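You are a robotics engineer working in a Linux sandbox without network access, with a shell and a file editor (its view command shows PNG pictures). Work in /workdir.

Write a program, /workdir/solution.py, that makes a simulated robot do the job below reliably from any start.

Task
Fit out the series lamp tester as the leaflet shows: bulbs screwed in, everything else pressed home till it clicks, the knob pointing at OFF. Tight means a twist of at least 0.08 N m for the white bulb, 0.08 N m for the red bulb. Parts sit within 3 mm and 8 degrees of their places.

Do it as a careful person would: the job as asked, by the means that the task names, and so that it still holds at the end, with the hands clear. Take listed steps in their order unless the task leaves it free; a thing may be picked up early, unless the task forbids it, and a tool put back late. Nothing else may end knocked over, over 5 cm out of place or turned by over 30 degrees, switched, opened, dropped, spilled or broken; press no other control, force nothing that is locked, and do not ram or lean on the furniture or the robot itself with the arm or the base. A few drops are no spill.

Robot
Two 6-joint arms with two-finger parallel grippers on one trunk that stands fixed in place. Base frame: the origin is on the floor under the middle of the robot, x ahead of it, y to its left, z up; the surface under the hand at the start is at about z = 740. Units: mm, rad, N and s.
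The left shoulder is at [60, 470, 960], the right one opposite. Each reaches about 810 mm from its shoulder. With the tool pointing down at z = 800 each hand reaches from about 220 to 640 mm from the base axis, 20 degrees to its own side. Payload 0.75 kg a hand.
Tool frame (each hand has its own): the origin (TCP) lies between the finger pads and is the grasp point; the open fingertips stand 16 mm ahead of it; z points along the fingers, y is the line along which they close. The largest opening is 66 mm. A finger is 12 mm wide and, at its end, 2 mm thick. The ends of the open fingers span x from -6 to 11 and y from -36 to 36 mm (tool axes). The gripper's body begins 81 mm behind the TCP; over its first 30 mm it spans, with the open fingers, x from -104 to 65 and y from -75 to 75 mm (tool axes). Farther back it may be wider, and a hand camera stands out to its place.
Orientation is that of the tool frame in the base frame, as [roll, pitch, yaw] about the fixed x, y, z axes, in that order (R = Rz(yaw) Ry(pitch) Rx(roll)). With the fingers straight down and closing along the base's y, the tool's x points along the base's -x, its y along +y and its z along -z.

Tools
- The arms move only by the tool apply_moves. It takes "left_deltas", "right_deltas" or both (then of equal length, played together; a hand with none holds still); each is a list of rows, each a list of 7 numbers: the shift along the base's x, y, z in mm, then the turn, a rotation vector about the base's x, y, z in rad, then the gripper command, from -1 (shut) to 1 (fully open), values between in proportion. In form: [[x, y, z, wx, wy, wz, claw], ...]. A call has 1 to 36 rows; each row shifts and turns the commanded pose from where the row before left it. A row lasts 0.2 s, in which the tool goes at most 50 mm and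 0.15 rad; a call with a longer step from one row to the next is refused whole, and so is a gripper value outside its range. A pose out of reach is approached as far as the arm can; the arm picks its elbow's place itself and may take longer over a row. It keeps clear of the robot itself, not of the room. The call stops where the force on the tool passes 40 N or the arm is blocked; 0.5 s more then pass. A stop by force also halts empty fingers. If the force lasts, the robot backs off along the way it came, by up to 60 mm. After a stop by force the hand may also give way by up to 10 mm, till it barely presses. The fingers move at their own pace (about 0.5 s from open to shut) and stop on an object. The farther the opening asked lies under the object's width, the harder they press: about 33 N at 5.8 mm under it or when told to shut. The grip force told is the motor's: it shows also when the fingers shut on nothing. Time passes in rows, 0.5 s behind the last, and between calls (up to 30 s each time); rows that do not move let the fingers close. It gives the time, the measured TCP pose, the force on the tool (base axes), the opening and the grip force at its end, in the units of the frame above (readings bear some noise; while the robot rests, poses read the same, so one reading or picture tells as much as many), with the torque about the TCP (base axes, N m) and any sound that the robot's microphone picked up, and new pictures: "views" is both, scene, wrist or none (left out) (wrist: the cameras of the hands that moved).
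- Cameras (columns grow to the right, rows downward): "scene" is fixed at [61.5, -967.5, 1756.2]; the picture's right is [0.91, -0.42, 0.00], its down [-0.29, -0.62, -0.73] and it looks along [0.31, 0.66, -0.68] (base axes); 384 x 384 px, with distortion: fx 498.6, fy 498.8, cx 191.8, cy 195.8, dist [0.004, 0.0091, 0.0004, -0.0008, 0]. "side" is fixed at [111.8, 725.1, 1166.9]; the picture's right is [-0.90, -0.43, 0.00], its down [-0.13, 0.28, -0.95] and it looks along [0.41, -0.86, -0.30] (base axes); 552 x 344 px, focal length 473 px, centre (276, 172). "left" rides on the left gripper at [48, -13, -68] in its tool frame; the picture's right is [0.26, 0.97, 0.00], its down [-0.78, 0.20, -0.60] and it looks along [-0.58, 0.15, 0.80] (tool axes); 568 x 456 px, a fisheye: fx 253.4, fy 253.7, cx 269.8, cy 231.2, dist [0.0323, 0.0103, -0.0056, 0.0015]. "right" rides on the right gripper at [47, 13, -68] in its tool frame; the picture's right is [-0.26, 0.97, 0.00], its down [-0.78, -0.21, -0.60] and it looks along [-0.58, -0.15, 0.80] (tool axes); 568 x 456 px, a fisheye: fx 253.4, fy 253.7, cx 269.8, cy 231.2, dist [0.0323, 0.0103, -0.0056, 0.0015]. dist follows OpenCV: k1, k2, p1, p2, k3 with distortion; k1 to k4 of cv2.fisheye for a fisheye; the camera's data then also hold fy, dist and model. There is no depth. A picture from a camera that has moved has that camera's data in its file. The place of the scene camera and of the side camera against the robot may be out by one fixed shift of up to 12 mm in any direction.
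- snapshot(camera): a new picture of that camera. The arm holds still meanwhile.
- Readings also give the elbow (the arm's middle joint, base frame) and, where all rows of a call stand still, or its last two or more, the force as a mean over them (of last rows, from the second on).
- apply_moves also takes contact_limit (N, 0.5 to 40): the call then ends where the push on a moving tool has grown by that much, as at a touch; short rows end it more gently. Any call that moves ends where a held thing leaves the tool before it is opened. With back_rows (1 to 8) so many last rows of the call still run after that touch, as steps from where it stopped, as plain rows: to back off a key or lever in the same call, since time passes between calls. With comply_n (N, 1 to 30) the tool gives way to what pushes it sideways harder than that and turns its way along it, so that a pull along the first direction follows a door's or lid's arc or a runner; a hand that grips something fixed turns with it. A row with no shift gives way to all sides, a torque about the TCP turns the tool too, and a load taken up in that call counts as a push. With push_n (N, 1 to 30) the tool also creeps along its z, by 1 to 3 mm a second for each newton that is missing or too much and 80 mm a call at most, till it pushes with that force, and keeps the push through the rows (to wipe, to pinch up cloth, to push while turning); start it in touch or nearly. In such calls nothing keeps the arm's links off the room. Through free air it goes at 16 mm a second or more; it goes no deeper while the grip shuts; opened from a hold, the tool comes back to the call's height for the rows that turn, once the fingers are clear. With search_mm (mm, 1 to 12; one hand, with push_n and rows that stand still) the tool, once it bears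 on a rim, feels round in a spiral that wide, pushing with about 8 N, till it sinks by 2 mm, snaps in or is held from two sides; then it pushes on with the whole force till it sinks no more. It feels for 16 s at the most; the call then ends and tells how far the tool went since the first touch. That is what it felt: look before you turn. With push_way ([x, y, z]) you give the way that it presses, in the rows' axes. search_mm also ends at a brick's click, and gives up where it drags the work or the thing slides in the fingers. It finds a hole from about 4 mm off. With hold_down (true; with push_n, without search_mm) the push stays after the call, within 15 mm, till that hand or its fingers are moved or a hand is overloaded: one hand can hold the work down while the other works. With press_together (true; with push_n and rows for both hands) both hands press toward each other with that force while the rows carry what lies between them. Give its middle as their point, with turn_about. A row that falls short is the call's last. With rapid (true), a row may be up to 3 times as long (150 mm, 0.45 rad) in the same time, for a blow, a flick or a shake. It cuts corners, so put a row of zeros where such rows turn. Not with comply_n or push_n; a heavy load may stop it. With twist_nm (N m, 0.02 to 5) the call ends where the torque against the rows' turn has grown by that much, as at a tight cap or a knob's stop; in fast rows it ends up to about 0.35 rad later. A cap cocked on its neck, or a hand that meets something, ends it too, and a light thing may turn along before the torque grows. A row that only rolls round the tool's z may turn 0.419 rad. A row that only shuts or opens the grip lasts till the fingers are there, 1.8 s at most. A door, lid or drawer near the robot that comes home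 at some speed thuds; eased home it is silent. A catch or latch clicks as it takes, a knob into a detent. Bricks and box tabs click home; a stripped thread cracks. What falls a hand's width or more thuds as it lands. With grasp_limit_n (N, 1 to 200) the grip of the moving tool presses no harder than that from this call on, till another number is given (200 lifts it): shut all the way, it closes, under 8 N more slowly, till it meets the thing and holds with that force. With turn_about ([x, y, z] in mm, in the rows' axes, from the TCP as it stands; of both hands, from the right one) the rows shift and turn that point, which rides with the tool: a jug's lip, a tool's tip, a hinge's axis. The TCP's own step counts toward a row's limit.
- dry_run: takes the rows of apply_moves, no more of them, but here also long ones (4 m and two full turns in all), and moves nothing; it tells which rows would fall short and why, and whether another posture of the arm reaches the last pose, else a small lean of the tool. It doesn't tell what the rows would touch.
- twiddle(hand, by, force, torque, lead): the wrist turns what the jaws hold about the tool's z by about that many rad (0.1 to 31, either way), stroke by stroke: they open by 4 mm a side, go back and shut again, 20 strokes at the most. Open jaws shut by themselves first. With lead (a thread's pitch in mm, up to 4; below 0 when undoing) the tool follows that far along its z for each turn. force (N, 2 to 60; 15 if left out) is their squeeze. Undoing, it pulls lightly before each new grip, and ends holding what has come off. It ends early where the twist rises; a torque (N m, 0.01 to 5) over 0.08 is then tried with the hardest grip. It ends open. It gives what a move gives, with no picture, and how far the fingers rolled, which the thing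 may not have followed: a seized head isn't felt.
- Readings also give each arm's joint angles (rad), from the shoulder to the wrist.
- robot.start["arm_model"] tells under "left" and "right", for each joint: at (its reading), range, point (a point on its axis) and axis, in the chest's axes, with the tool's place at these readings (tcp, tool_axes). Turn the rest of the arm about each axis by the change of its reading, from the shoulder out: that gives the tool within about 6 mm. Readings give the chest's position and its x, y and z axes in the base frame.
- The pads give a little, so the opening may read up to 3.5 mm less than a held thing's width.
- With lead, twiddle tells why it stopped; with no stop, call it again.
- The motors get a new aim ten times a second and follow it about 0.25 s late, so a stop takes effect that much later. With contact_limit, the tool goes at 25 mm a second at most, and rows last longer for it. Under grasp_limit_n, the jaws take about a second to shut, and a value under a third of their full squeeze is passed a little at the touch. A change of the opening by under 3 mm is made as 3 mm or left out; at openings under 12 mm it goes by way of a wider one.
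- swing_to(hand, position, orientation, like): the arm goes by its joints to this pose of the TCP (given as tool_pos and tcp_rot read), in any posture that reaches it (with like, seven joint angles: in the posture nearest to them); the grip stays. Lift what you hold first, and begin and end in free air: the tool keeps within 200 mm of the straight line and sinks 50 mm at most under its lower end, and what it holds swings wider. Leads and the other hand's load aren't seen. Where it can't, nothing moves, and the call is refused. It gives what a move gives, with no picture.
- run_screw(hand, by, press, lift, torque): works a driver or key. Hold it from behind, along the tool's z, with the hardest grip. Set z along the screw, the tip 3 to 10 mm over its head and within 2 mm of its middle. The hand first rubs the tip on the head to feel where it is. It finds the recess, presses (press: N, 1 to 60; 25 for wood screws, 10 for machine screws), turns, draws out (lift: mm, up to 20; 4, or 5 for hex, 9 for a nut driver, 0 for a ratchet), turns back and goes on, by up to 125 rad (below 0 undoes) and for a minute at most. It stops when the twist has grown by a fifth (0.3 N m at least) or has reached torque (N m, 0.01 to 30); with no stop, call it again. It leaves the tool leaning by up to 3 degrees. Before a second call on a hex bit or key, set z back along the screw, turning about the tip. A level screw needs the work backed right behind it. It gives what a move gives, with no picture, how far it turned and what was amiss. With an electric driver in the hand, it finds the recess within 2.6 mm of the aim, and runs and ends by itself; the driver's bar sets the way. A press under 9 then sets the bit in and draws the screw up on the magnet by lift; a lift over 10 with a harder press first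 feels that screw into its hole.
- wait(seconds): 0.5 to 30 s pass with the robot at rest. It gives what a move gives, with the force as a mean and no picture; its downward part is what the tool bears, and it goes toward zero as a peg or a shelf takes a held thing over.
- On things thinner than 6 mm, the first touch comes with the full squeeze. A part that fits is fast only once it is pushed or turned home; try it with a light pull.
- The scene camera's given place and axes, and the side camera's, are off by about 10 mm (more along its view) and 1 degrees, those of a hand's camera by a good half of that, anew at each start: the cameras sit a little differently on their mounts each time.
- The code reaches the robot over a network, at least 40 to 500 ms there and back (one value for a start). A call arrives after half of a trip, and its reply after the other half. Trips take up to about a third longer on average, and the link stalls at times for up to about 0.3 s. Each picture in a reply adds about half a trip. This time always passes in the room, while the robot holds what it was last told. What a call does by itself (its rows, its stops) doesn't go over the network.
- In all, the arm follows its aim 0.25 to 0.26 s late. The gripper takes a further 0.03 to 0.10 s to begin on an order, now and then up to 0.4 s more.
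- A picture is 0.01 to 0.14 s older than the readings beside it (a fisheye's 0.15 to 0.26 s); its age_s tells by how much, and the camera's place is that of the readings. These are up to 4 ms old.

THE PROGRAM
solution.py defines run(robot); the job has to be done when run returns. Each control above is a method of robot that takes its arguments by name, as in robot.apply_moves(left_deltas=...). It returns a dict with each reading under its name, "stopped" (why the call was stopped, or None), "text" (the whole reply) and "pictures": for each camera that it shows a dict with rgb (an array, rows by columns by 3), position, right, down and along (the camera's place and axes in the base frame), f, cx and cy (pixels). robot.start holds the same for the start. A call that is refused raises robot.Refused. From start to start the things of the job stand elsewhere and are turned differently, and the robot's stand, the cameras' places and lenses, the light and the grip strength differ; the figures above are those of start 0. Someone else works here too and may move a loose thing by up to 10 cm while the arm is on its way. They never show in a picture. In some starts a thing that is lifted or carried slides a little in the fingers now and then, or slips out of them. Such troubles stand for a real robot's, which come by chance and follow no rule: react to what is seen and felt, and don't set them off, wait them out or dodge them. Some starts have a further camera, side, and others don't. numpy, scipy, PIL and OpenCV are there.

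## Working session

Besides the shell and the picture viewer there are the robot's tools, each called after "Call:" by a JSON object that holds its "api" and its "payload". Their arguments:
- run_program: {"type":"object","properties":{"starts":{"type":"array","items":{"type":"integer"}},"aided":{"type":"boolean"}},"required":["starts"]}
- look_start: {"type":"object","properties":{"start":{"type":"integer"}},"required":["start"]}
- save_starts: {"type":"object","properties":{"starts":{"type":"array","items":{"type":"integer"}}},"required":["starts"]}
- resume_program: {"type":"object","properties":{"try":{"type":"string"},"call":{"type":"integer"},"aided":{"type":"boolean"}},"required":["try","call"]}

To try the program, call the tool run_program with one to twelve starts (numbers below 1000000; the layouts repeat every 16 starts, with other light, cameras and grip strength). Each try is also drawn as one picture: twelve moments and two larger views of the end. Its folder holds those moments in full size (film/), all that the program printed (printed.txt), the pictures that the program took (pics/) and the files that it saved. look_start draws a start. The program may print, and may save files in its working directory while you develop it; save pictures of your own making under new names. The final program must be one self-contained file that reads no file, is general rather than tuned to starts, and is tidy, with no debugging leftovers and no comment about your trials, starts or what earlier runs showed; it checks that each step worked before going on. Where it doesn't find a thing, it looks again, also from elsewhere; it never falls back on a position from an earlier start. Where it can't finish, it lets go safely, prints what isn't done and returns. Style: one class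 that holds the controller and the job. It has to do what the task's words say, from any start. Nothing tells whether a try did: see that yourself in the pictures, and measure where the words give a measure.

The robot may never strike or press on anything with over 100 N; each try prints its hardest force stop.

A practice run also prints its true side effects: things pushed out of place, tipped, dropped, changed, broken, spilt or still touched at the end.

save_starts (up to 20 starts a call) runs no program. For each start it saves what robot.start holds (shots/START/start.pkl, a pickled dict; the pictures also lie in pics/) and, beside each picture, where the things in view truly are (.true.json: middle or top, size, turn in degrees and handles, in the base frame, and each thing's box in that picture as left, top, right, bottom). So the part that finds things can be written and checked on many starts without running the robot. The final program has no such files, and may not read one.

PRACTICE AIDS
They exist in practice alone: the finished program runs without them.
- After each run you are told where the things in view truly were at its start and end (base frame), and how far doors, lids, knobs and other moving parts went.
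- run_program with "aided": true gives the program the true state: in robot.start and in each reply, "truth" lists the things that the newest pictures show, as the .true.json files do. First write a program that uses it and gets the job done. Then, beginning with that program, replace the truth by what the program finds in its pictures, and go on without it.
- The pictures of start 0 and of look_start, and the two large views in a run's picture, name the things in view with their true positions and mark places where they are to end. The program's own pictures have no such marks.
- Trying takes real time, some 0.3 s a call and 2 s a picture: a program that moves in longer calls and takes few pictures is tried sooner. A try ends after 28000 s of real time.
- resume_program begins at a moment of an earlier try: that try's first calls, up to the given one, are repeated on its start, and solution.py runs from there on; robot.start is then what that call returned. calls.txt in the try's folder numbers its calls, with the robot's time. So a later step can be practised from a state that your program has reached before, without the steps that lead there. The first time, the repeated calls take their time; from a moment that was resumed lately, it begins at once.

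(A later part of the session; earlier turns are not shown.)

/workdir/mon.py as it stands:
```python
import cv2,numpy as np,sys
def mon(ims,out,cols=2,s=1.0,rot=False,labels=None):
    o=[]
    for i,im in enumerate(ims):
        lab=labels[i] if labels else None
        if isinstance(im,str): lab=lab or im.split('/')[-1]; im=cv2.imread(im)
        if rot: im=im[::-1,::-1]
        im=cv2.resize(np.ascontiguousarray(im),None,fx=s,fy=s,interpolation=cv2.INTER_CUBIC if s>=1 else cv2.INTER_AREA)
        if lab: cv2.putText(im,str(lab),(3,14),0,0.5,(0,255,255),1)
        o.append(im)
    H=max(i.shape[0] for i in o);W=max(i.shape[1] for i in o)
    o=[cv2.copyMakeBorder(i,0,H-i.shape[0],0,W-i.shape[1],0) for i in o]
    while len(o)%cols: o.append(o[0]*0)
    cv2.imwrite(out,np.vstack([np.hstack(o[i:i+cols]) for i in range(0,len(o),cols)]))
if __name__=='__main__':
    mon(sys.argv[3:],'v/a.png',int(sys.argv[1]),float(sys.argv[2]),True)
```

View /workdir/v/a.png

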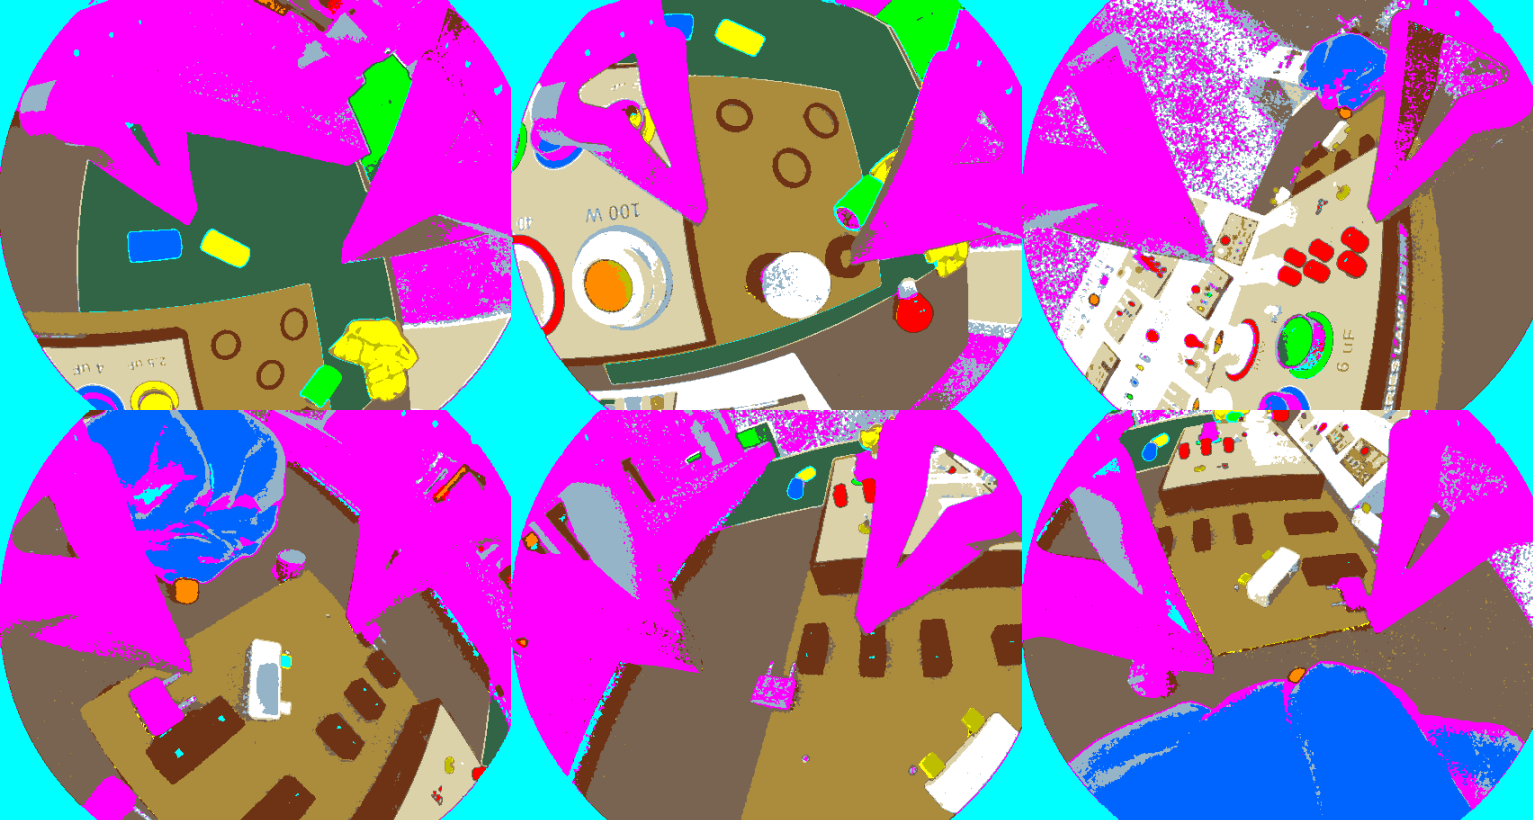

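```bash
cd /workdir; ls; wc -l src/*.py; cat build.sh tap.py dev.py exp5.py
```

```text
__pycache__
build.sh
dev.py
exp2.py
exp3.py
exp4.py
exp5.py
explore_lib.py
fitbench.py
fitfinger.py
fitpaints.py
mon.py
pics
runs
sfm.py
shots
solution.py
src
start0
survey.py
t1.py
t10.py
t11.py
t12.py
t13.py
t14.py
t15.py
t16.py
t17.py
t18.py
t19.py
t2.py
t20.py
t3.py
t4.py
t5.py
t6.py
t7.py
t8.py
t9.py
tap.py
v
  145 src/a_kin.py
   33 src/b_cam.py
  189 src/c_shapes.py
   82 src/d_world.py
   63 src/e_hand.py
  241 src/f_vision.py
   78 src/g_arm.py
   37 src/h_space.py
  215 src/m_job.py
 1083 total
#!/bin/bash
# build.sh [tail]: src + (tap + dev tail)
cd /workdir; if [ -n "$1" ]; then cat src/[a-y]_*.py tap.py $1 > solution.py; else cat src/[a-z]_*.py > solution.py; fi; python3 -m py_compile solution.py && wc -l solution.py


import pickle, traceback, zlib
class Tap:
    """dev only: records every call"""
    def __init__(s,robot):
        s.r=robot; s.start=robot.start; s.Refused=robot.Refused; s.f=open('calls.pkl','wb'); s.n=0; s.all=[]; s.truth=robot.start.get('truth'); s.put('start',{},robot.start)
    def put(s,name,kw,out):
        out=dict(out)
        for t in out.get('truth') or []:
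            if 'centre' in t and not any(u['name']==t['name'] and np.linalg.norm(np.subtract(u['centre'],t['centre']))<5 for u in s.all): s.all.append(t)
        if out.get('truth'): s.truth=out['truth']
        if out.get('pictures'): out['pictures']={c:{**p,'rgb':cv2.imencode('.png',p['rgb'])[1].tobytes()} for c,p in out['pictures'].items()}
        pickle.dump((name,kw,out),s.f); s.f.flush()
    def note(s,*a): pickle.dump(('note',a,None),s.f)
    def __getattr__(s,name):
        def call(**kw):
            out=getattr(s.r,name)(**kw); s.n+=1; s.put(name,kw,out); return out
        return call
np.set_printoptions(suppress=True,linewidth=200,precision=2)
import glob,pickle,json,sys,os
for f in sorted(glob.glob('/workdir/src/[a-z]_*.py')): exec(compile(open(f).read(),f,'exec'))
from mon import mon
np.set_printoptions(suppress=True,linewidth=200,precision=2)
def campose(p):
    R=np.c_[p['right'],p['down'],p['along']]; U,_,V=np.linalg.svd(R); return pose(U@V,p['position'])
def toolpose(r,h): return pose(Rotation.from_euler('xyz',r[h+'_tcp_rot']).as_matrix(),r[h+'_tool_pos'])
def snaps(run): return [e for e in pickle.load(open(f'/workdir/runs/{run}/log.pkl','rb')) if e[0]=='snap']
def ortho(pic,T,z,x0,x1,y0,y1,s):
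    L=Lens(pic); X,Y=np.meshgrid(np.arange(x1,x0,-1/s),np.arange(y1,y0,-1/s),indexing='ij')
    uv=L.project(apply(inv(T),np.stack([X,Y,X*0+z],-1))).astype(np.float32)
    return cv2.remap(pic['rgb'][...,::-1].copy(),uv[...,0],uv[...,1],cv2.INTER_CUBIC)
def calls(run):
    out=[]
    with open(f'/workdir/runs/{run}/calls.pkl','rb') as f:
        while True:
            try: e=pickle.load(f)
            except (EOFError,pickle.UnpicklingError): return out
            if e[2] and e[2].get('pictures'):
                for p in e[2]['pictures'].values(): p['rgb']=cv2.imdecode(np.frombuffer(p['rgb'],np.uint8),1)
            out.append(e)
class Done(BaseException): pass
class Replay:
    class Refused(Exception): pass
    def __init__(s,run,stop=10**9):
        s.c=[e for e in calls(run) if e[0]!='note']; s.start=s.c[0][2]; s.n=0; s.stop=stop
    def note(s,*a): pass
    def __getattr__(s,name):
        def call(**kw):
            s.n+=1
            if s.n>=min(len(s.c),s.stop): raise Done()
            assert s.c[s.n][0]==name,(s.n,name,s.c[s.n][0]); return s.c[s.n][2]
        return call
def loadviews(run):
    lens={h:Lens(p) for h,p in calls1(run)['pictures'].items() if h in('left','right')}; V=[]
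    for h,png,cam,f,gain,found in pickle.load(open(f'/workdir/runs/{run}/views.pkl','rb')):
        v=View(cv2.imdecode(np.frombuffer(png,np.uint8),1),lens[h],cam,np.unpackbits(f).reshape(456,568),gain); v.hand=h; v.found=found; V.append(v)
    return V
def calls1(run):
    e=pickle.load(open(f'/workdir/runs/{run}/calls.pkl','rb'))[2]
    for p in e['pictures'].values(): p['rgb']=cv2.imdecode(np.frombuffer(p['rgb'],np.uint8),1)
    return e
def draw(v,things,s=1,box=None,only=None):
    im=cv2.resize(np.clip(v.image,0,255).astype(np.uint8)[...,::-1],None,fx=s,fy=s,interpolation=cv2.INTER_CUBIC)
    for k in (range(len(things)) if only is None else only):
        e=v.edges([things[k]]+things[:k]+things[k+1:],2,3.0 if s<3 else 2.0)
        for u in e.uv: cv2.circle(im,tuple(int(round((c+.5)*s-.5)) for c in u),0 if s<3 else 1,(255,0,255),-1)
    if box is not None:
        c,r=box; u,w=v.project(np.array(c,float)); im=cv2.getRectSubPix(im,(2*r*s,2*r*s),((u+.5)*s,(w+.5)*s))
    return im
def run(robot):
    job=Job(Tap(robot)); t0=time.time(); out=[]
    job.park(job.right)
    for arm in job.arms:
        job.find_mount(arm); job.space=Space(); job.find_bench(arm)
        base=arm.frames(arm.state)[0]
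        job.space=Space().add(Space.patches(Solid([Box(0,0,0,45,250,720,0),Box(270,0,0,280,160,1200,0),Box(0,0,0,62,210,330,0),Box(0,520*arm.side,0,120,400,260,0)]),np.eye(4)))
        job.calibrate(arm)
        for x,y in ([(-190,60),(-150,280),(90,280)] if arm.side>0 else [(-110,-280),(70,-280)]):
            vs=[]
            for k in range(2):
                v=job.look(arm,np.array([x,y,20.]),290,vs)
                if v: vs.append(v)
        # close views of each part, by the truth
        tr=job.robot.all; c=np.array([t for t in tr if t['name']=='series lamp tester'][0]['centre']); c[2]=740
        job.space=Space().add(Space.patches(Solid([Box(0,0,0,25,250,720,0),Box(290,0,0,280,160,1200,0),Box(0,0,0,70,210,330,0),Box(0,560*arm.side,0,100,400,260,0)]),np.eye(4)))
        for t in list(tr):
            if any(w in t['name'] for w in (('bulb','capacitor') if arm.side>0 else ('link','fuse','knob','lens'))):
                vs=[]
                for k in range(2):
                    v=job.look(arm,np.array(t['centre'])-c,175,vs,0.9)
                    if v: vs.append(v)
        print(arm.name,np.percentile([v.found for v in job.views if v.arm is arm],[10,50]),inv(arm.frames(arm.state)[0])[:3,3])
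    pickle.dump([(v.arm.name,cv2.imencode('.png',v.raw)[1].tobytes(),v.camera,np.packbits(v.fingers),v.arm.gain,v.found) for v in job.views],open('views.pkl','wb')); pickle.dump(job.robot.all,open('truth.pkl','wb'))
```

```bash
cd /workdir; cat src/a_kin.py src/b_cam.py src/c_shapes.py
```

```text
import time

import cv2
import numpy as np
from scipy import ndimage
from scipy.spatial.transform import Rotation

# ---------------------------------------------------------------- geometry

EX, EY, EZ = np.eye(3)


def unit(v):
    v = np.asarray(v, float)
    return v / np.maximum(np.linalg.norm(v, axis=-1, keepdims=True), 1e-12)


def turn(w):
    """Rotation matrix of a rotation vector."""
    return cv2.Rodrigues(np.asarray(w, float))[0]


def rotvec(R):
    return Rotation.from_matrix(R[:3, :3]).as_rotvec()


def pose(R=np.eye(3), p=np.zeros(3)):
    T = np.zeros(np.broadcast_shapes(np.shape(R)[:-2], np.shape(p)[:-1]) + (4, 4))
    T[..., :3, :3], T[..., :3, 3], T[..., 3, 3] = R, p, 1
    return T


def at(*p):
    return pose(p=np.array(p, float))


def inv(T):
    R = np.swapaxes(T[..., :3, :3], -1, -2)
    return pose(R, -(R @ T[..., :3, 3:])[..., 0])


def apply(T, pts):
    """The points under a pose, or under each of a stack of poses."""
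    origin = T[..., :3, 3]
    return pts @ np.swapaxes(T[..., :3, :3], -1, -2) + (origin[..., None, :] if np.ndim(pts) > 1 else origin)


def shifted(T, d):
    return pose(T[..., :3, :3], T[..., :3, 3] + d)


def nudged(T, x):
    """T shifted by x[:3] and turned about its origin by x[3:], in its parent's axes."""
    return pose(turn(x[3:]) @ T[:3, :3], T[:3, 3] + x[:3])


def difference(A, B):
    """The nudge that takes B to A."""
    return np.r_[A[:3, 3] - B[:3, 3], rotvec(A[:3, :3] @ B[:3, :3].T)]


def turned_about(T, point, w):
    R = turn(w)
    return pose(R @ T[:3, :3], point + R @ (T[:3, 3] - point))


def frame(z, x_hint):
    """Axes with the given z, and x as near to the hint as possible."""
    z = unit(z)
    x = np.asarray(x_hint, float) - z * np.dot(x_hint, z)
    if np.linalg.norm(x) < 1e-6:
        x = np.cross(z, EY if abs(z[1]) < 0.9 else EX)
    x = unit(x)
    return np.c_[x, np.cross(z, x), z]


def angle_between(a, b):
    return float(np.arccos(np.clip(np.dot(unit(a), unit(b)), -1, 1)))


def rot(axis, a):
    """The rotation about a coordinate axis (0, 1 or 2), for an angle or an array of angles."""
    R = np.zeros(np.shape(a) + (3, 3))
    i, j = (axis + 1) % 3, (axis + 2) % 3
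    R[..., axis, axis], R[..., i, i], R[..., j, j], R[..., j, i], R[..., i, j] = 1, np.cos(a), np.cos(a), np.sin(a), -np.sin(a)
    return R


def rot_x(a):
    return rot(0, a)


def rot_y(a):
    return rot(1, a)


def rot_z(a):
    return rot(2, a)


def combinations(*values):
    return [g.ravel() for g in np.meshgrid(*values, indexing="ij")]


def around(n):
    return np.arange(n) * 2 * np.pi / n


def wrap(a):
    return (a + np.pi) % (2 * np.pi) - np.pi


class Chain:
    """Kinematics of one arm: waist, shoulder, elbow and a three-axis wrist. Takes stacks of postures and poses."""

    JOINTS = [0, 1, 3, 4, 5, 6]
    UPPER, BEND, FORE, HAND = np.hypot(300.0, 60.0), np.arctan2(60.0, 300.0), 300.0, 199.75

    def __init__(self, model, chest):
        self.shoulder = np.array(model["point"][1]) + chest
        self.sign = np.sign(model["axis"][0][2])
        self.low, self.high = np.array(model["range"])[self.JOINTS].T

    def forward(self, q):
        q, s = np.moveaxis(q, -1, 0), self.sign
        waist = rot_z(s * q[0])
        upper, fore = waist @ rot_y(q[1] + self.BEND), waist @ rot_y(q[1] + q[2])
        R = fore @ rot_z(s * q[3]) @ rot_y(q[4]) @ rot_z(s * q[5])
        return pose(R, self.shoulder + self.UPPER * upper[..., 2] + self.FORE * fore[..., 2] + self.HAND * R[..., 2])

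    def inverse(self, T):
        """The posture with the elbow up and the wrist bent down; out of reach, the arm is straight."""
        s = self.sign
        w = T[..., :3, 3] - self.HAND * T[..., :3, 2] - self.shoulder
        c = np.clip(((w * w).sum(-1) - self.UPPER ** 2 - self.FORE ** 2) / (2 * self.UPPER * self.FORE), -1, 1)
        bend, waist = np.arccos(c), np.arctan2(w[..., 1], w[..., 0])
        upper = np.arctan2(np.hypot(w[..., 0], w[..., 1]), w[..., 2]) - np.arctan2(self.FORE * np.sin(bend), self.UPPER + self.FORE * c)
        M = rot_y(-upper - bend) @ rot_z(-waist) @ T[..., :3, :3]
        return np.stack([s * waist, upper - self.BEND, bend + self.BEND, s * np.arctan2(M[..., 1, 2], M[..., 0, 2]),
                         np.arccos(np.clip(M[..., 2, 2], -1, 1)), s * np.arctan2(M[..., 2, 1], -M[..., 2, 0])], -1)

    def margin(self, q):
        """How far, in rad, a posture is from the joints' ends, from a straight elbow and from a straight wrist."""
        limits = np.minimum(q - self.low, self.high - q).min(-1) - 0.08
        return np.minimum(limits, np.minimum(q[..., 2] - self.BEND - 0.4, q[..., 4] - 0.2))


# ---------------------------------------------------------------- pictures

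class Lens:
    """A fisheye's projection, in the camera's own axes."""

    def __init__(self, picture):
        self.f = np.array([picture["f"], picture.get("fy", picture["f"])])
        self.c = np.array([picture["cx"], picture["cy"]])
        self.k = np.array(picture["dist"])
        self.height, self.width = picture["rgb"].shape[:2]
        self.angles = np.linspace(0, 1.6, 400)
        self.radii = self.radius(self.angles)
        v, u = np.mgrid[:self.height, :self.width]
        self.pixels = np.stack([u, v], -1).astype(float)
        self.rim = np.hypot(u - self.c[0], v - self.c[1]) > 1.15 * self.f[0]
        self.rim[[0, -1]] = self.rim[:, [0, -1]] = True

    def radius(self, a):
        a2, k = a * a, self.k
        return a * (1 + a2 * (k[0] + a2 * (k[1] + a2 * (k[2] + a2 * k[3]))))

    def project(self, P):
        r = np.maximum(np.hypot(P[..., 0], P[..., 1]), 1e-9)
        a = np.minimum(np.arctan2(r, P[..., 2]), 1.6)
        return P[..., :2] * (self.radius(a) / r)[..., None] * self.f + self.c

    def rays(self, uv):
        m = (np.asarray(uv, float) - self.c) / self.f
        r = np.maximum(np.hypot(m[..., 0], m[..., 1]), 1e-9)
        a = np.interp(r, self.radii, self.angles)
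        return np.concatenate([m * (np.sin(a) / r)[..., None], np.cos(a)[..., None]], -1)


# ---------------------------------------------------------------- shapes

def spaced(length, step):
    n = max(1, int(length / step + 0.5))
    return (np.arange(n) + 0.5) / n


class Box:
    """An upright block; `bevel` rounds its edges."""

    def __init__(self, x, y, z0, z1, size_x, size_y, paint, bevel=0.0):
        self.centre = np.array([x, y, (z0 + z1) / 2])
        self.half = np.array([size_x, size_y, z1 - z0]) / 2
        self.paint, self.bevel, self.reach = paint, bevel, np.linalg.norm(self.half)

    def hit(self, eye, rays):
        d = np.where(np.abs(rays) < 1e-9, 1e-9, rays)
        mid, span = (self.centre - eye) / d, self.half / np.abs(d)
        near, far = (mid - span).max(1), (mid + span).min(1)
        ok = (near <= far) & (near > 0)
        if self.bevel:
            p = eye + rays * np.where(ok, (near + far) / 2, 0)[:, None]
            ok &= self.distance(p) < 0.1
        return np.where(ok, near, np.inf), np.full(len(rays), self.paint)

    def outline(self, eye, step):
        points, ways = [], []
        core = self.half - self.bevel
        e = eye - self.centre
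        for a in range(3):
            if core[a] < 0.3:
                continue
            b, c = (a + 1) % 3, (a + 2) % 3
            for sb, sc in ((1, 1), (1, -1), (-1, 1), (-1, -1)):
                if (sb * e[b] > self.half[b]) == (sc * e[c] > self.half[c]):
                    continue
                t = spaced(2 * core[a], step)
                p = np.zeros((len(t), 3))
                p[:, a], p[:, b], p[:, c] = (2 * t - 1) * core[a], sb * core[b], sc * core[c]
                out = unit(np.cross(np.eye(3)[a], p[0] - e))
                out *= np.sign(out[b] * sb + out[c] * sc)
                points.append(self.centre + p + self.bevel * out)
                ways.append(np.tile(np.eye(3)[a], (len(t), 1)))
        return points, ways

    def distance(self, P):
        d = np.abs(P - self.centre) - (self.half - self.bevel)
        return np.linalg.norm(np.maximum(d, 0), axis=-1) + np.minimum(d.max(-1), 0) - self.bevel

    def skin(self, step):
        grid = [np.linspace(-h, h, int(2 * h / step) + 2) for h in self.half - 0.3 * self.bevel]
        p = np.stack(np.meshgrid(*grid), -1).reshape(-1, 3)
        return self.centre + p[(np.abs(p) > self.half - 0.3 * self.bevel - 1e-6).any(1)]


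class Round:
    """An upright cylinder or cone; `bore` is (radius, depth, wall's paint, floor's paint)."""

    def __init__(self, x, y, z0, z1, radius, paint, top_radius=None, bore=None):
        self.centre = np.array([x, y, (z0 + z1) / 2])
        self.half, self.paint, self.bore = (z1 - z0) / 2, paint, bore
        self.radii = (radius, radius if top_radius is None else top_radius)
        self.mean, self.slope = np.mean(self.radii), (self.radii[1] - radius) / (z1 - z0)
        self.reach = np.hypot(max(self.radii), self.half)

    def hit(self, eye, rays):
        e, (dx, dy, dz) = eye - self.centre, rays.T
        dz = np.where(np.abs(dz) < 1e-9, 1e-9, dz)
        r = self.mean + self.slope * e[2]
        a = dx * dx + dy * dy - (self.slope * dz) ** 2
        a = np.where(np.abs(a) < 1e-12, 1e-12, a)
        b = e[0] * dx + e[1] * dy - r * self.slope * dz
        disc = b * b - a * (e[0] ** 2 + e[1] ** 2 - r * r)
        side = (-b - np.sqrt(np.maximum(disc, 0))) / a
        t = np.where((disc > 0) & (side > 0) & (np.abs(e[2] + side * dz) <= self.half), side, np.inf)
        up = int(e[2] > 0)
        cap = ((2 * up - 1) * self.half - e[2]) / dz
        off = np.hypot(e[0] + cap * dx, e[1] + cap * dy)
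        on_cap = (off <= self.radii[up]) & (cap > 0) & (abs(e[2]) > self.half)
        t = np.where(on_cap, cap, t)
        paint = np.full(len(rays), self.paint)
        if self.bore and up:
            radius, depth, wall, floor = self.bore
            down = (self.half - depth - e[2]) / dz
            on_floor = np.hypot(e[0] + down * dx, e[1] + down * dy) < radius
            paint = np.where(on_cap & (off < radius), np.where(on_floor, floor, wall), paint)
        return t, paint

    def outline(self, eye, step):
        e = eye - self.centre
        rings = [(self.radii[1], self.half)] + ([(self.radii[0], -self.half)] if self.half > 0.3 else [])
        if self.bore:
            rings += [(self.bore[0], self.half), (self.bore[0], self.half - self.bore[1])]
        points, ways = [], []
        for r, z in rings:
            a = 2 * np.pi * spaced(2 * np.pi * r, step)
            points.append(self.centre + np.c_[r * np.cos(a), r * np.sin(a), np.full(len(a), z)])
            ways.append(np.c_[-np.sin(a), np.cos(a), 0 * a])
        c = (self.mean + self.slope * e[2]) / max(np.hypot(e[0], e[1]), 1e-6)
        if abs(c) < 1 and self.half > 0.9:
            z = (2 * spaced(2 * self.half, step) - 1) * self.half
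            for a in np.arctan2(e[1], e[0]) + np.array([-1, 1]) * np.arccos(c):
                out = np.array([np.cos(a), np.sin(a), 0])
                points.append(self.centre + np.outer(self.mean + self.slope * z, out) + np.outer(z, EZ))
                ways.append(np.tile(unit(EZ + self.slope * out), (len(z), 1)))
        return points, ways

    def distance(self, P):
        p = P - self.centre
        z = np.clip(p[..., 2], -self.half, self.half)
        dr, dz = np.hypot(p[..., 0], p[..., 1]) - self.mean - self.slope * z, np.abs(p[..., 2]) - self.half
        return np.hypot(np.maximum(dr, 0), np.maximum(dz, 0)) + np.minimum(np.maximum(dr, dz), 0)

    def skin(self, step):
        rings = [(self.mean + self.slope * z, z) for z in np.linspace(-self.half, self.half, int(2 * self.half / step) + 2)]
        for r, z in zip(self.radii, (-self.half, self.half)):
            rings += [(inner, z) for inner in np.arange(r - step, 0, -step)]
        return self.centre + np.concatenate([circle(r, z, step) for r, z in rings])


class Ball:
    def __init__(self, z, radius, paint):
        self.centre, self.reach, self.paint = np.array([0, 0, z], float), radius, paint

    def hit(self, eye, rays):
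        e = self.centre - eye
        b = rays @ e
        disc = b * b - e @ e + self.reach ** 2
        return np.where((disc > 0) & (b > 0), b - np.sqrt(np.abs(disc)), np.inf), np.full(len(rays), self.paint)

    def outline(self, eye, step):
        e = eye - self.centre
        c = min(self.reach / np.linalg.norm(e), 0.99)
        ring, R = circle(self.reach * np.sqrt(1 - c * c), self.reach * c, step), frame(e, EX)
        return [self.centre + ring @ R.T], [unit(np.cross(EZ, ring)) @ R.T]

    def distance(self, P):
        return np.linalg.norm(P - self.centre, axis=-1) - self.reach

    def skin(self, step):
        a = np.pi * spaced(np.pi * self.reach, step)
        return self.centre + np.concatenate([circle(self.reach * np.sin(b), self.reach * np.cos(b), step) for b in a])


def circle(radius, z, step):
    a = 2 * np.pi * spaced(2 * np.pi * radius, min(step, radius))
    return np.c_[radius * np.cos(a), radius * np.sin(a), np.full(len(a), z)]


class Solid:
    """A rigid thing made of boxes, cylinders and balls."""

    def __init__(self, pieces):
        self.pieces = pieces
        self.centres = np.array([p.centre for p in pieces])
        self.reaches = np.array([p.reach for p in pieces])

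    def cast(self, eye, rays):
        """For each ray: the distance to the thing, the piece that it meets and the paint there."""
        e = self.centres - eye
        along = e @ rays.T
        d2, r2 = (e * e).sum(1)[:, None], self.reaches[:, None] ** 2
        close = (d2 - along ** 2 < r2) & ((along > 0) | (d2 < r2))
        depth, piece, paint = np.full(len(rays), np.inf), np.full(len(rays), -1), np.full(len(rays), -1)
        for k in np.flatnonzero(close.any(1)):
            i = np.flatnonzero(close[k])
            t, p = self.pieces[k].hit(eye, rays[i])
            first = t < depth[i]
            i = i[first]
            depth[i], piece[i], paint[i] = t[first], k, p[first]
        return depth, piece, paint

    def outline(self, eye, spacing):
        """Points that may lie on an edge in a picture from `eye`, their tangents and their pieces."""
        points, ways, owners = [], [], []
        for k, piece in enumerate(self.pieces):
            p, w = piece.outline(eye, spacing * max(np.linalg.norm(piece.centre - eye), 0.6 * piece.reach))
            points += p
            ways += w
            owners += [np.full(len(q), k) for q in p]
        return np.concatenate(points), np.concatenate(ways), np.concatenate(owners)

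    def distance(self, P):
        return np.min([p.distance(P) for p in self.pieces], 0)

    def skin(self, step):
        return np.concatenate([p.skin(step) for p in self.pieces])
```

```bash
cd /workdir; cat src/d_world.py src/e_hand.py
```

```text
# ---------------------------------------------------------------- the things of the job

(CREAM, CHINA, STEEL, GREY, BLACK, BAKELITE, SLOT, WOOD, BOARD, TABLE, MAT, RED, ORANGE, SHELL, BRASS, YELLOW,
 GREEN, BLUE) = range(18)
# Per paint: hue (two log ratios), the way in which it varies most, its spread along and across that, its log brightness.
PAINTS = np.array([
    [0.05, -0.18, -0.82, 0.025, 0.018, 4.97, 5.50], [0.03, -0.11, -0.92, 0.039, 0.018, 4.92, 5.56],
    [0.03, -0.09, -0.92, 0.050, 0.019, 4.44, 5.44], [0.08, -0.18, -1.35, 0.038, 0.021, 4.41, 5.02],
    [0.05, -0.14, -1.18, 0.189, 0.067, 3.26, 4.49], [0.05, -0.08, -0.74, 0.040, 0.024, 3.54, 5.22],
    [0.37, -0.36, -1.17, 0.164, 0.087, 2.63, 3.79], [0.32, -0.36, -1.06, 0.072, 0.025, 3.52, 4.67],
    [0.18, -0.35, -1.10, 0.036, 0.022, 4.19, 5.04], [0.18, -0.23, -1.00, 0.040, 0.019, 3.98, 4.97],
    [-0.17, -0.20, -0.16, 0.022, 0.021, 4.20, 4.80], [1.05, -0.22, -0.11, 0.298, 0.065, 3.91, 4.94],
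    [0.55, -1.26, -1.48, 0.319, 0.065, 3.81, 4.92], [0.45, -1.00, -1.44, 0.456, 0.075, 3.47, 4.48],
    [0.30, -0.86, -1.37, 0.112, 0.028, 3.86, 4.84], [0.21, -1.09, -1.53, 0.269, 0.030, 3.76, 5.18],
    [-0.46, -0.50, 0.71, 0.086, 0.032, 3.94, 5.08], [-0.37, 0.29, -0.43, 0.085, 0.024, 3.96, 5.17]])
BOARD_TOP, PLATE = 9.0, 48.8
LAMPS = {"red bulb": (52.0, 40.0), "white bulb": (52.0, 115.0)}
CUPS = {"green capacitor": (-45.0, 20.0, 17.5, GREEN), "blue capacitor": (-45.0, 75.0, 15.0, BLUE),
        "yellow capacitor": (-45.0, 125.0, 12.5, YELLOW)}
JACKS = [(-12.0, -45.0), (-47.0, -45.0), (-82.0, -45.0)]
FUSE_BASES = [(50.0, -45.0), (50.0, -115.0)]
NEON, SHAFT = (4.0, -3.0), (-55.0, -118.0)
BULB_RINGS = [(75.0, 225.0), (75.0, 305.0)]
LINK_HOLDERS = [(-10.0, -225.0), (-55.0, -225.0), (-100.0, -225.0)]
FUSE_HOLDERS = [(70.0, -225.0), (70.0, -300.0)]


def bench():
    """The tester on its job board: origin on the table under its middle, x away from its front."""
    z = PLATE
    pieces = [Box(0, 0, 0, BOARD_TOP, 250, 720, BOARD), Box(0, 0, BOARD_TOP, z - 0.4, 210, 330, WOOD),
              Box(0, 0, z - 0.4, z, 200, 320, CREAM)]
    for (x, y), ring in zip(LAMPS.values(), (RED, GREY)):
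        pieces += [Round(x, y, z, z + 0.1, 33.5, ring), Round(x, y, z, z + 2.5, 28.7, CHINA),
                   Round(x, y, z + 2.5, z + 25, 20.8, CHINA, bore=(12.9, 20, SHELL, SHELL))]
    for x, y, r, paint in CUPS.values():
        pieces += [Round(x, y, z, z + 0.1, r + 7.5, paint),
                   Round(x, y, z, z + 13, r + 2.9, BLACK, bore=(r + 0.6, 12.8, BLACK, paint))]
    for x, y in JACKS:
        for side in (-9.5, 9.5):
            pieces += [Round(x, y + side, z, z + 15, 6.2, RED), Box(x, y + side, z + 15, z + 15.05, 4.3, 4.3, SLOT)]
    for x, y in FUSE_BASES:
        pieces += [Box(x, y, z, z + 15.6, 66, 32, CHINA)]
        pieces += [Box(x + side, y, z + 15.6, z + 15.65, 11, 3.1, SLOT) for side in (-18, 18)]
    pieces += [Round(*NEON, z, z + 2.4, 10.4, GREY), Round(*NEON, z + 2.4, z + 9.5, 4.3, STEEL),
               Round(*SHAFT, z, z + 2.1, 8, BRASS), Round(*SHAFT, z + 2.1, z + 14.4, 2.9, STEEL)]
    z = BOARD_TOP
    pieces += [Round(x, y, z, z + 17, 21.2, WOOD, bore=(15.2, 16.9, WOOD, WOOD)) for x, y in BULB_RINGS]
    pieces += [Round(x, y, z, z + 3.5, r + 5.5, WOOD, bore=(r + 0.5, 3.4, WOOD, BOARD))
               for x, y, r in ((-75, 215, 12.5), (-20, 265, 15), (-75, 315, 17.5))]
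    for x, y in LINK_HOLDERS:
        pieces += [Box(x, y, z, z + 15, 18, 38, WOOD)] + [Box(x, y + side, z + 15, z + 15.05, 5.8, 5.8, SLOT) for side in (-9.5, 9.5)]
    for x, y in FUSE_HOLDERS:
        pieces += [Box(x, y, z, z + 13, 60, 26, WOOD)] + [Box(x + side, y, z + 13, z + 13.05, 12.8, 5.8, SLOT) for side in (-18, 18)]
    pieces += [Round(x, -305, z, z + 8, 2.0, STEEL) for x in (-25, -90)]
    return Solid(pieces)


class Kind:
    """A sort of part. Its own frame has z up as it is fitted, and the origin in the middle of its main piece."""

    def __init__(self, pieces, spins):
        self.solid, self.spins, self.paint = Solid(pieces), spins, pieces[0].paint
        self.skin = self.solid.skin(4.0)
        self.skin = self.skin[self.solid.distance(self.skin) > -0.5]
        self.foot, self.top, self.size = self.skin[:, 2].min(), self.skin[:, 2].max(), np.linalg.norm(self.skin, axis=1).max()


def kinds():
    made = {"lens": Kind([Round(0, 0, -6.5, 6.5, 9, ORANGE), Round(0, 0, 6.5, 10.5, 9, ORANGE, 6)], 0),
            "knob": Kind([Round(0, 0, -9.2, 9.2, 15.4, BAKELITE), Box(9, 0, 9.2, 9.6, 12, 2.8, CHINA)], 1),
            "link": Kind([Box(0, 0, -12, 12, 13, 33, BAKELITE, 2.5)] + [Round(0, y, -26, -12, 2, STEEL) for y in (-9.5, 9.5)], 2),
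            "fuse": Kind([Box(0, 0, -11, 11, 56, 22, CHINA, 2.5)] + [Box(x, 0, -23, -11, 10, 2, BRASS) for x in (-18, 18)], 2)}
    for name, paint in zip(CUPS, (GREEN, BLUE, YELLOW)):
        r = CUPS[name][2]
        made[name] = Kind([Round(0, 0, -24.5, 24.5, r, paint), Round(0, 0, 24.5, 24.7, r - 2, BAKELITE)], 0)
    for name, paint in zip(LAMPS, (RED, CHINA)):
        made[name] = Kind([Ball(0, 22.5, paint), Round(0, 0, -28, -12, 13, paint, 19), Round(0, 0, -47, -28, 13, STEEL),
                           Round(0, 0, -51.5, -47, 7, STEEL, 12)], 0)
    return made


# ---------------------------------------------------------------- the hand

# Cross-sections of a finger in tool axes: z, least x, greatest x, thickness.
FINGER = np.array([[15.8, -2.3, 7.3, 1.6], [6.8, -5.8, 10.2, 2.4], [-3.2, -9.1, 11.0, 8.4], [-15.2, -13.4, 13.6, 12.1],
                   [-27.2, -17.7, 16.2, 16.0], [-36.2, -20.8, 17.1, 20.4], [-41.2, -22.7, 21.8, 20.2],
                   [-46.2, -24.4, 26.4, 19.1], [-51.2, -26.3, 26.7, 19.7], [-56.2, -26.7, 24.5, 19.6],
                   [-71.2, -23.6, 20.1, 19.3], [-82.0, -23.6, 20.1, 19.3]])
TIP = np.array([2.5, 0.0, 15.8])
FINGER_LEAN = 0.099


def finger_corners(gap, side):
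    z, x0, x1, thick = FINGER.T
    inner = gap / 2 + 0.14 + FINGER_LEAN * (TIP[2] - z)
    return np.stack([np.c_[x, side * y, z] for x, y in ((x0, inner), (x1, inner), (x1, inner + thick), (x0, inner + thick))], 1)


def finger_mask(lens, mount, gap):
    """The pixels that the fingers cover."""
    mask = np.zeros((lens.height, lens.width), np.uint8)
    for side in (-1, 1):
        C = finger_corners(gap, side)
        C = np.concatenate([np.linspace(a, b, 3, endpoint=False) for a, b in zip(C, C[1:])] + [C[-1:]])
        rings = np.concatenate([np.linspace(C[:, k], C[:, (k + 1) % 4], 4, endpoint=False, axis=1) for k in range(4)], 1)
        U = np.round(lens.project(apply(inv(mount), rings)) * 16).astype(np.int32)
        V = np.roll(U, 1, 1)
        for quad in np.stack([U[:-1], V[:-1], V[1:], U[1:]], 2).reshape(-1, 4, 2):
            cv2.fillConvexPoly(mask, quad, 1, 8, 4)
    return mask


def finger_edges(gap):
    """Points along the edges of the fingers' front parts, with their tangents."""
    points, ways = [], []
    t = spaced(6, 1)[:, None, None]
    for side in (-1, 1):
        C = finger_corners(gap, side)
        runs = [(C[:9, 0], C[1:10, 0]), (C[:7, 1], C[1:8, 1]), (C[:7, 2], C[1:8, 2]), (C[0], np.roll(C[0], 1, 0))]
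        for a, b in runs:
            points.append((a + (b - a) * t).reshape(-1, 3))
            ways.append((b - a + 0 * t).reshape(-1, 3))
    return np.concatenate(points), unit(np.concatenate(ways))


def finger_points(gap):
    points = []
    for side in (-1, 1):
        C = finger_corners(gap, side).reshape(len(FINGER), -1)
        for z in np.r_[TIP[2]:-10:-3.2, -13:-82:-7.5]:
            ring = np.array([np.interp(-z, -FINGER[:, 0], c) for c in C.T]).reshape(4, 3)
            for a, b in zip(ring, np.roll(ring, 1, 0)):
                points.append(np.linspace(a, b, int(np.linalg.norm(b - a) / (4.5 if z > -10 else 9)) + 1, endpoint=False))
    return np.concatenate(points)


def body_points(side):
    """Points on the gripper's rail, its two cameras and the wrist."""
    body = Solid([Box(-7.5, 0, -100, -70, 65, 150, BLACK), Box(52, -14 * side, -92, -64, 28, 28, BLACK),
                  Box(-82, 0, -132, -92, 44, 46, BLACK), Box(-10, 0, -210, -100, 80, 70, BLACK)])
    points = np.concatenate([piece.skin(step) for piece, step in zip(body.pieces, (15, 14, 16, 28))])
    return points[body.distance(points) > -1]
```

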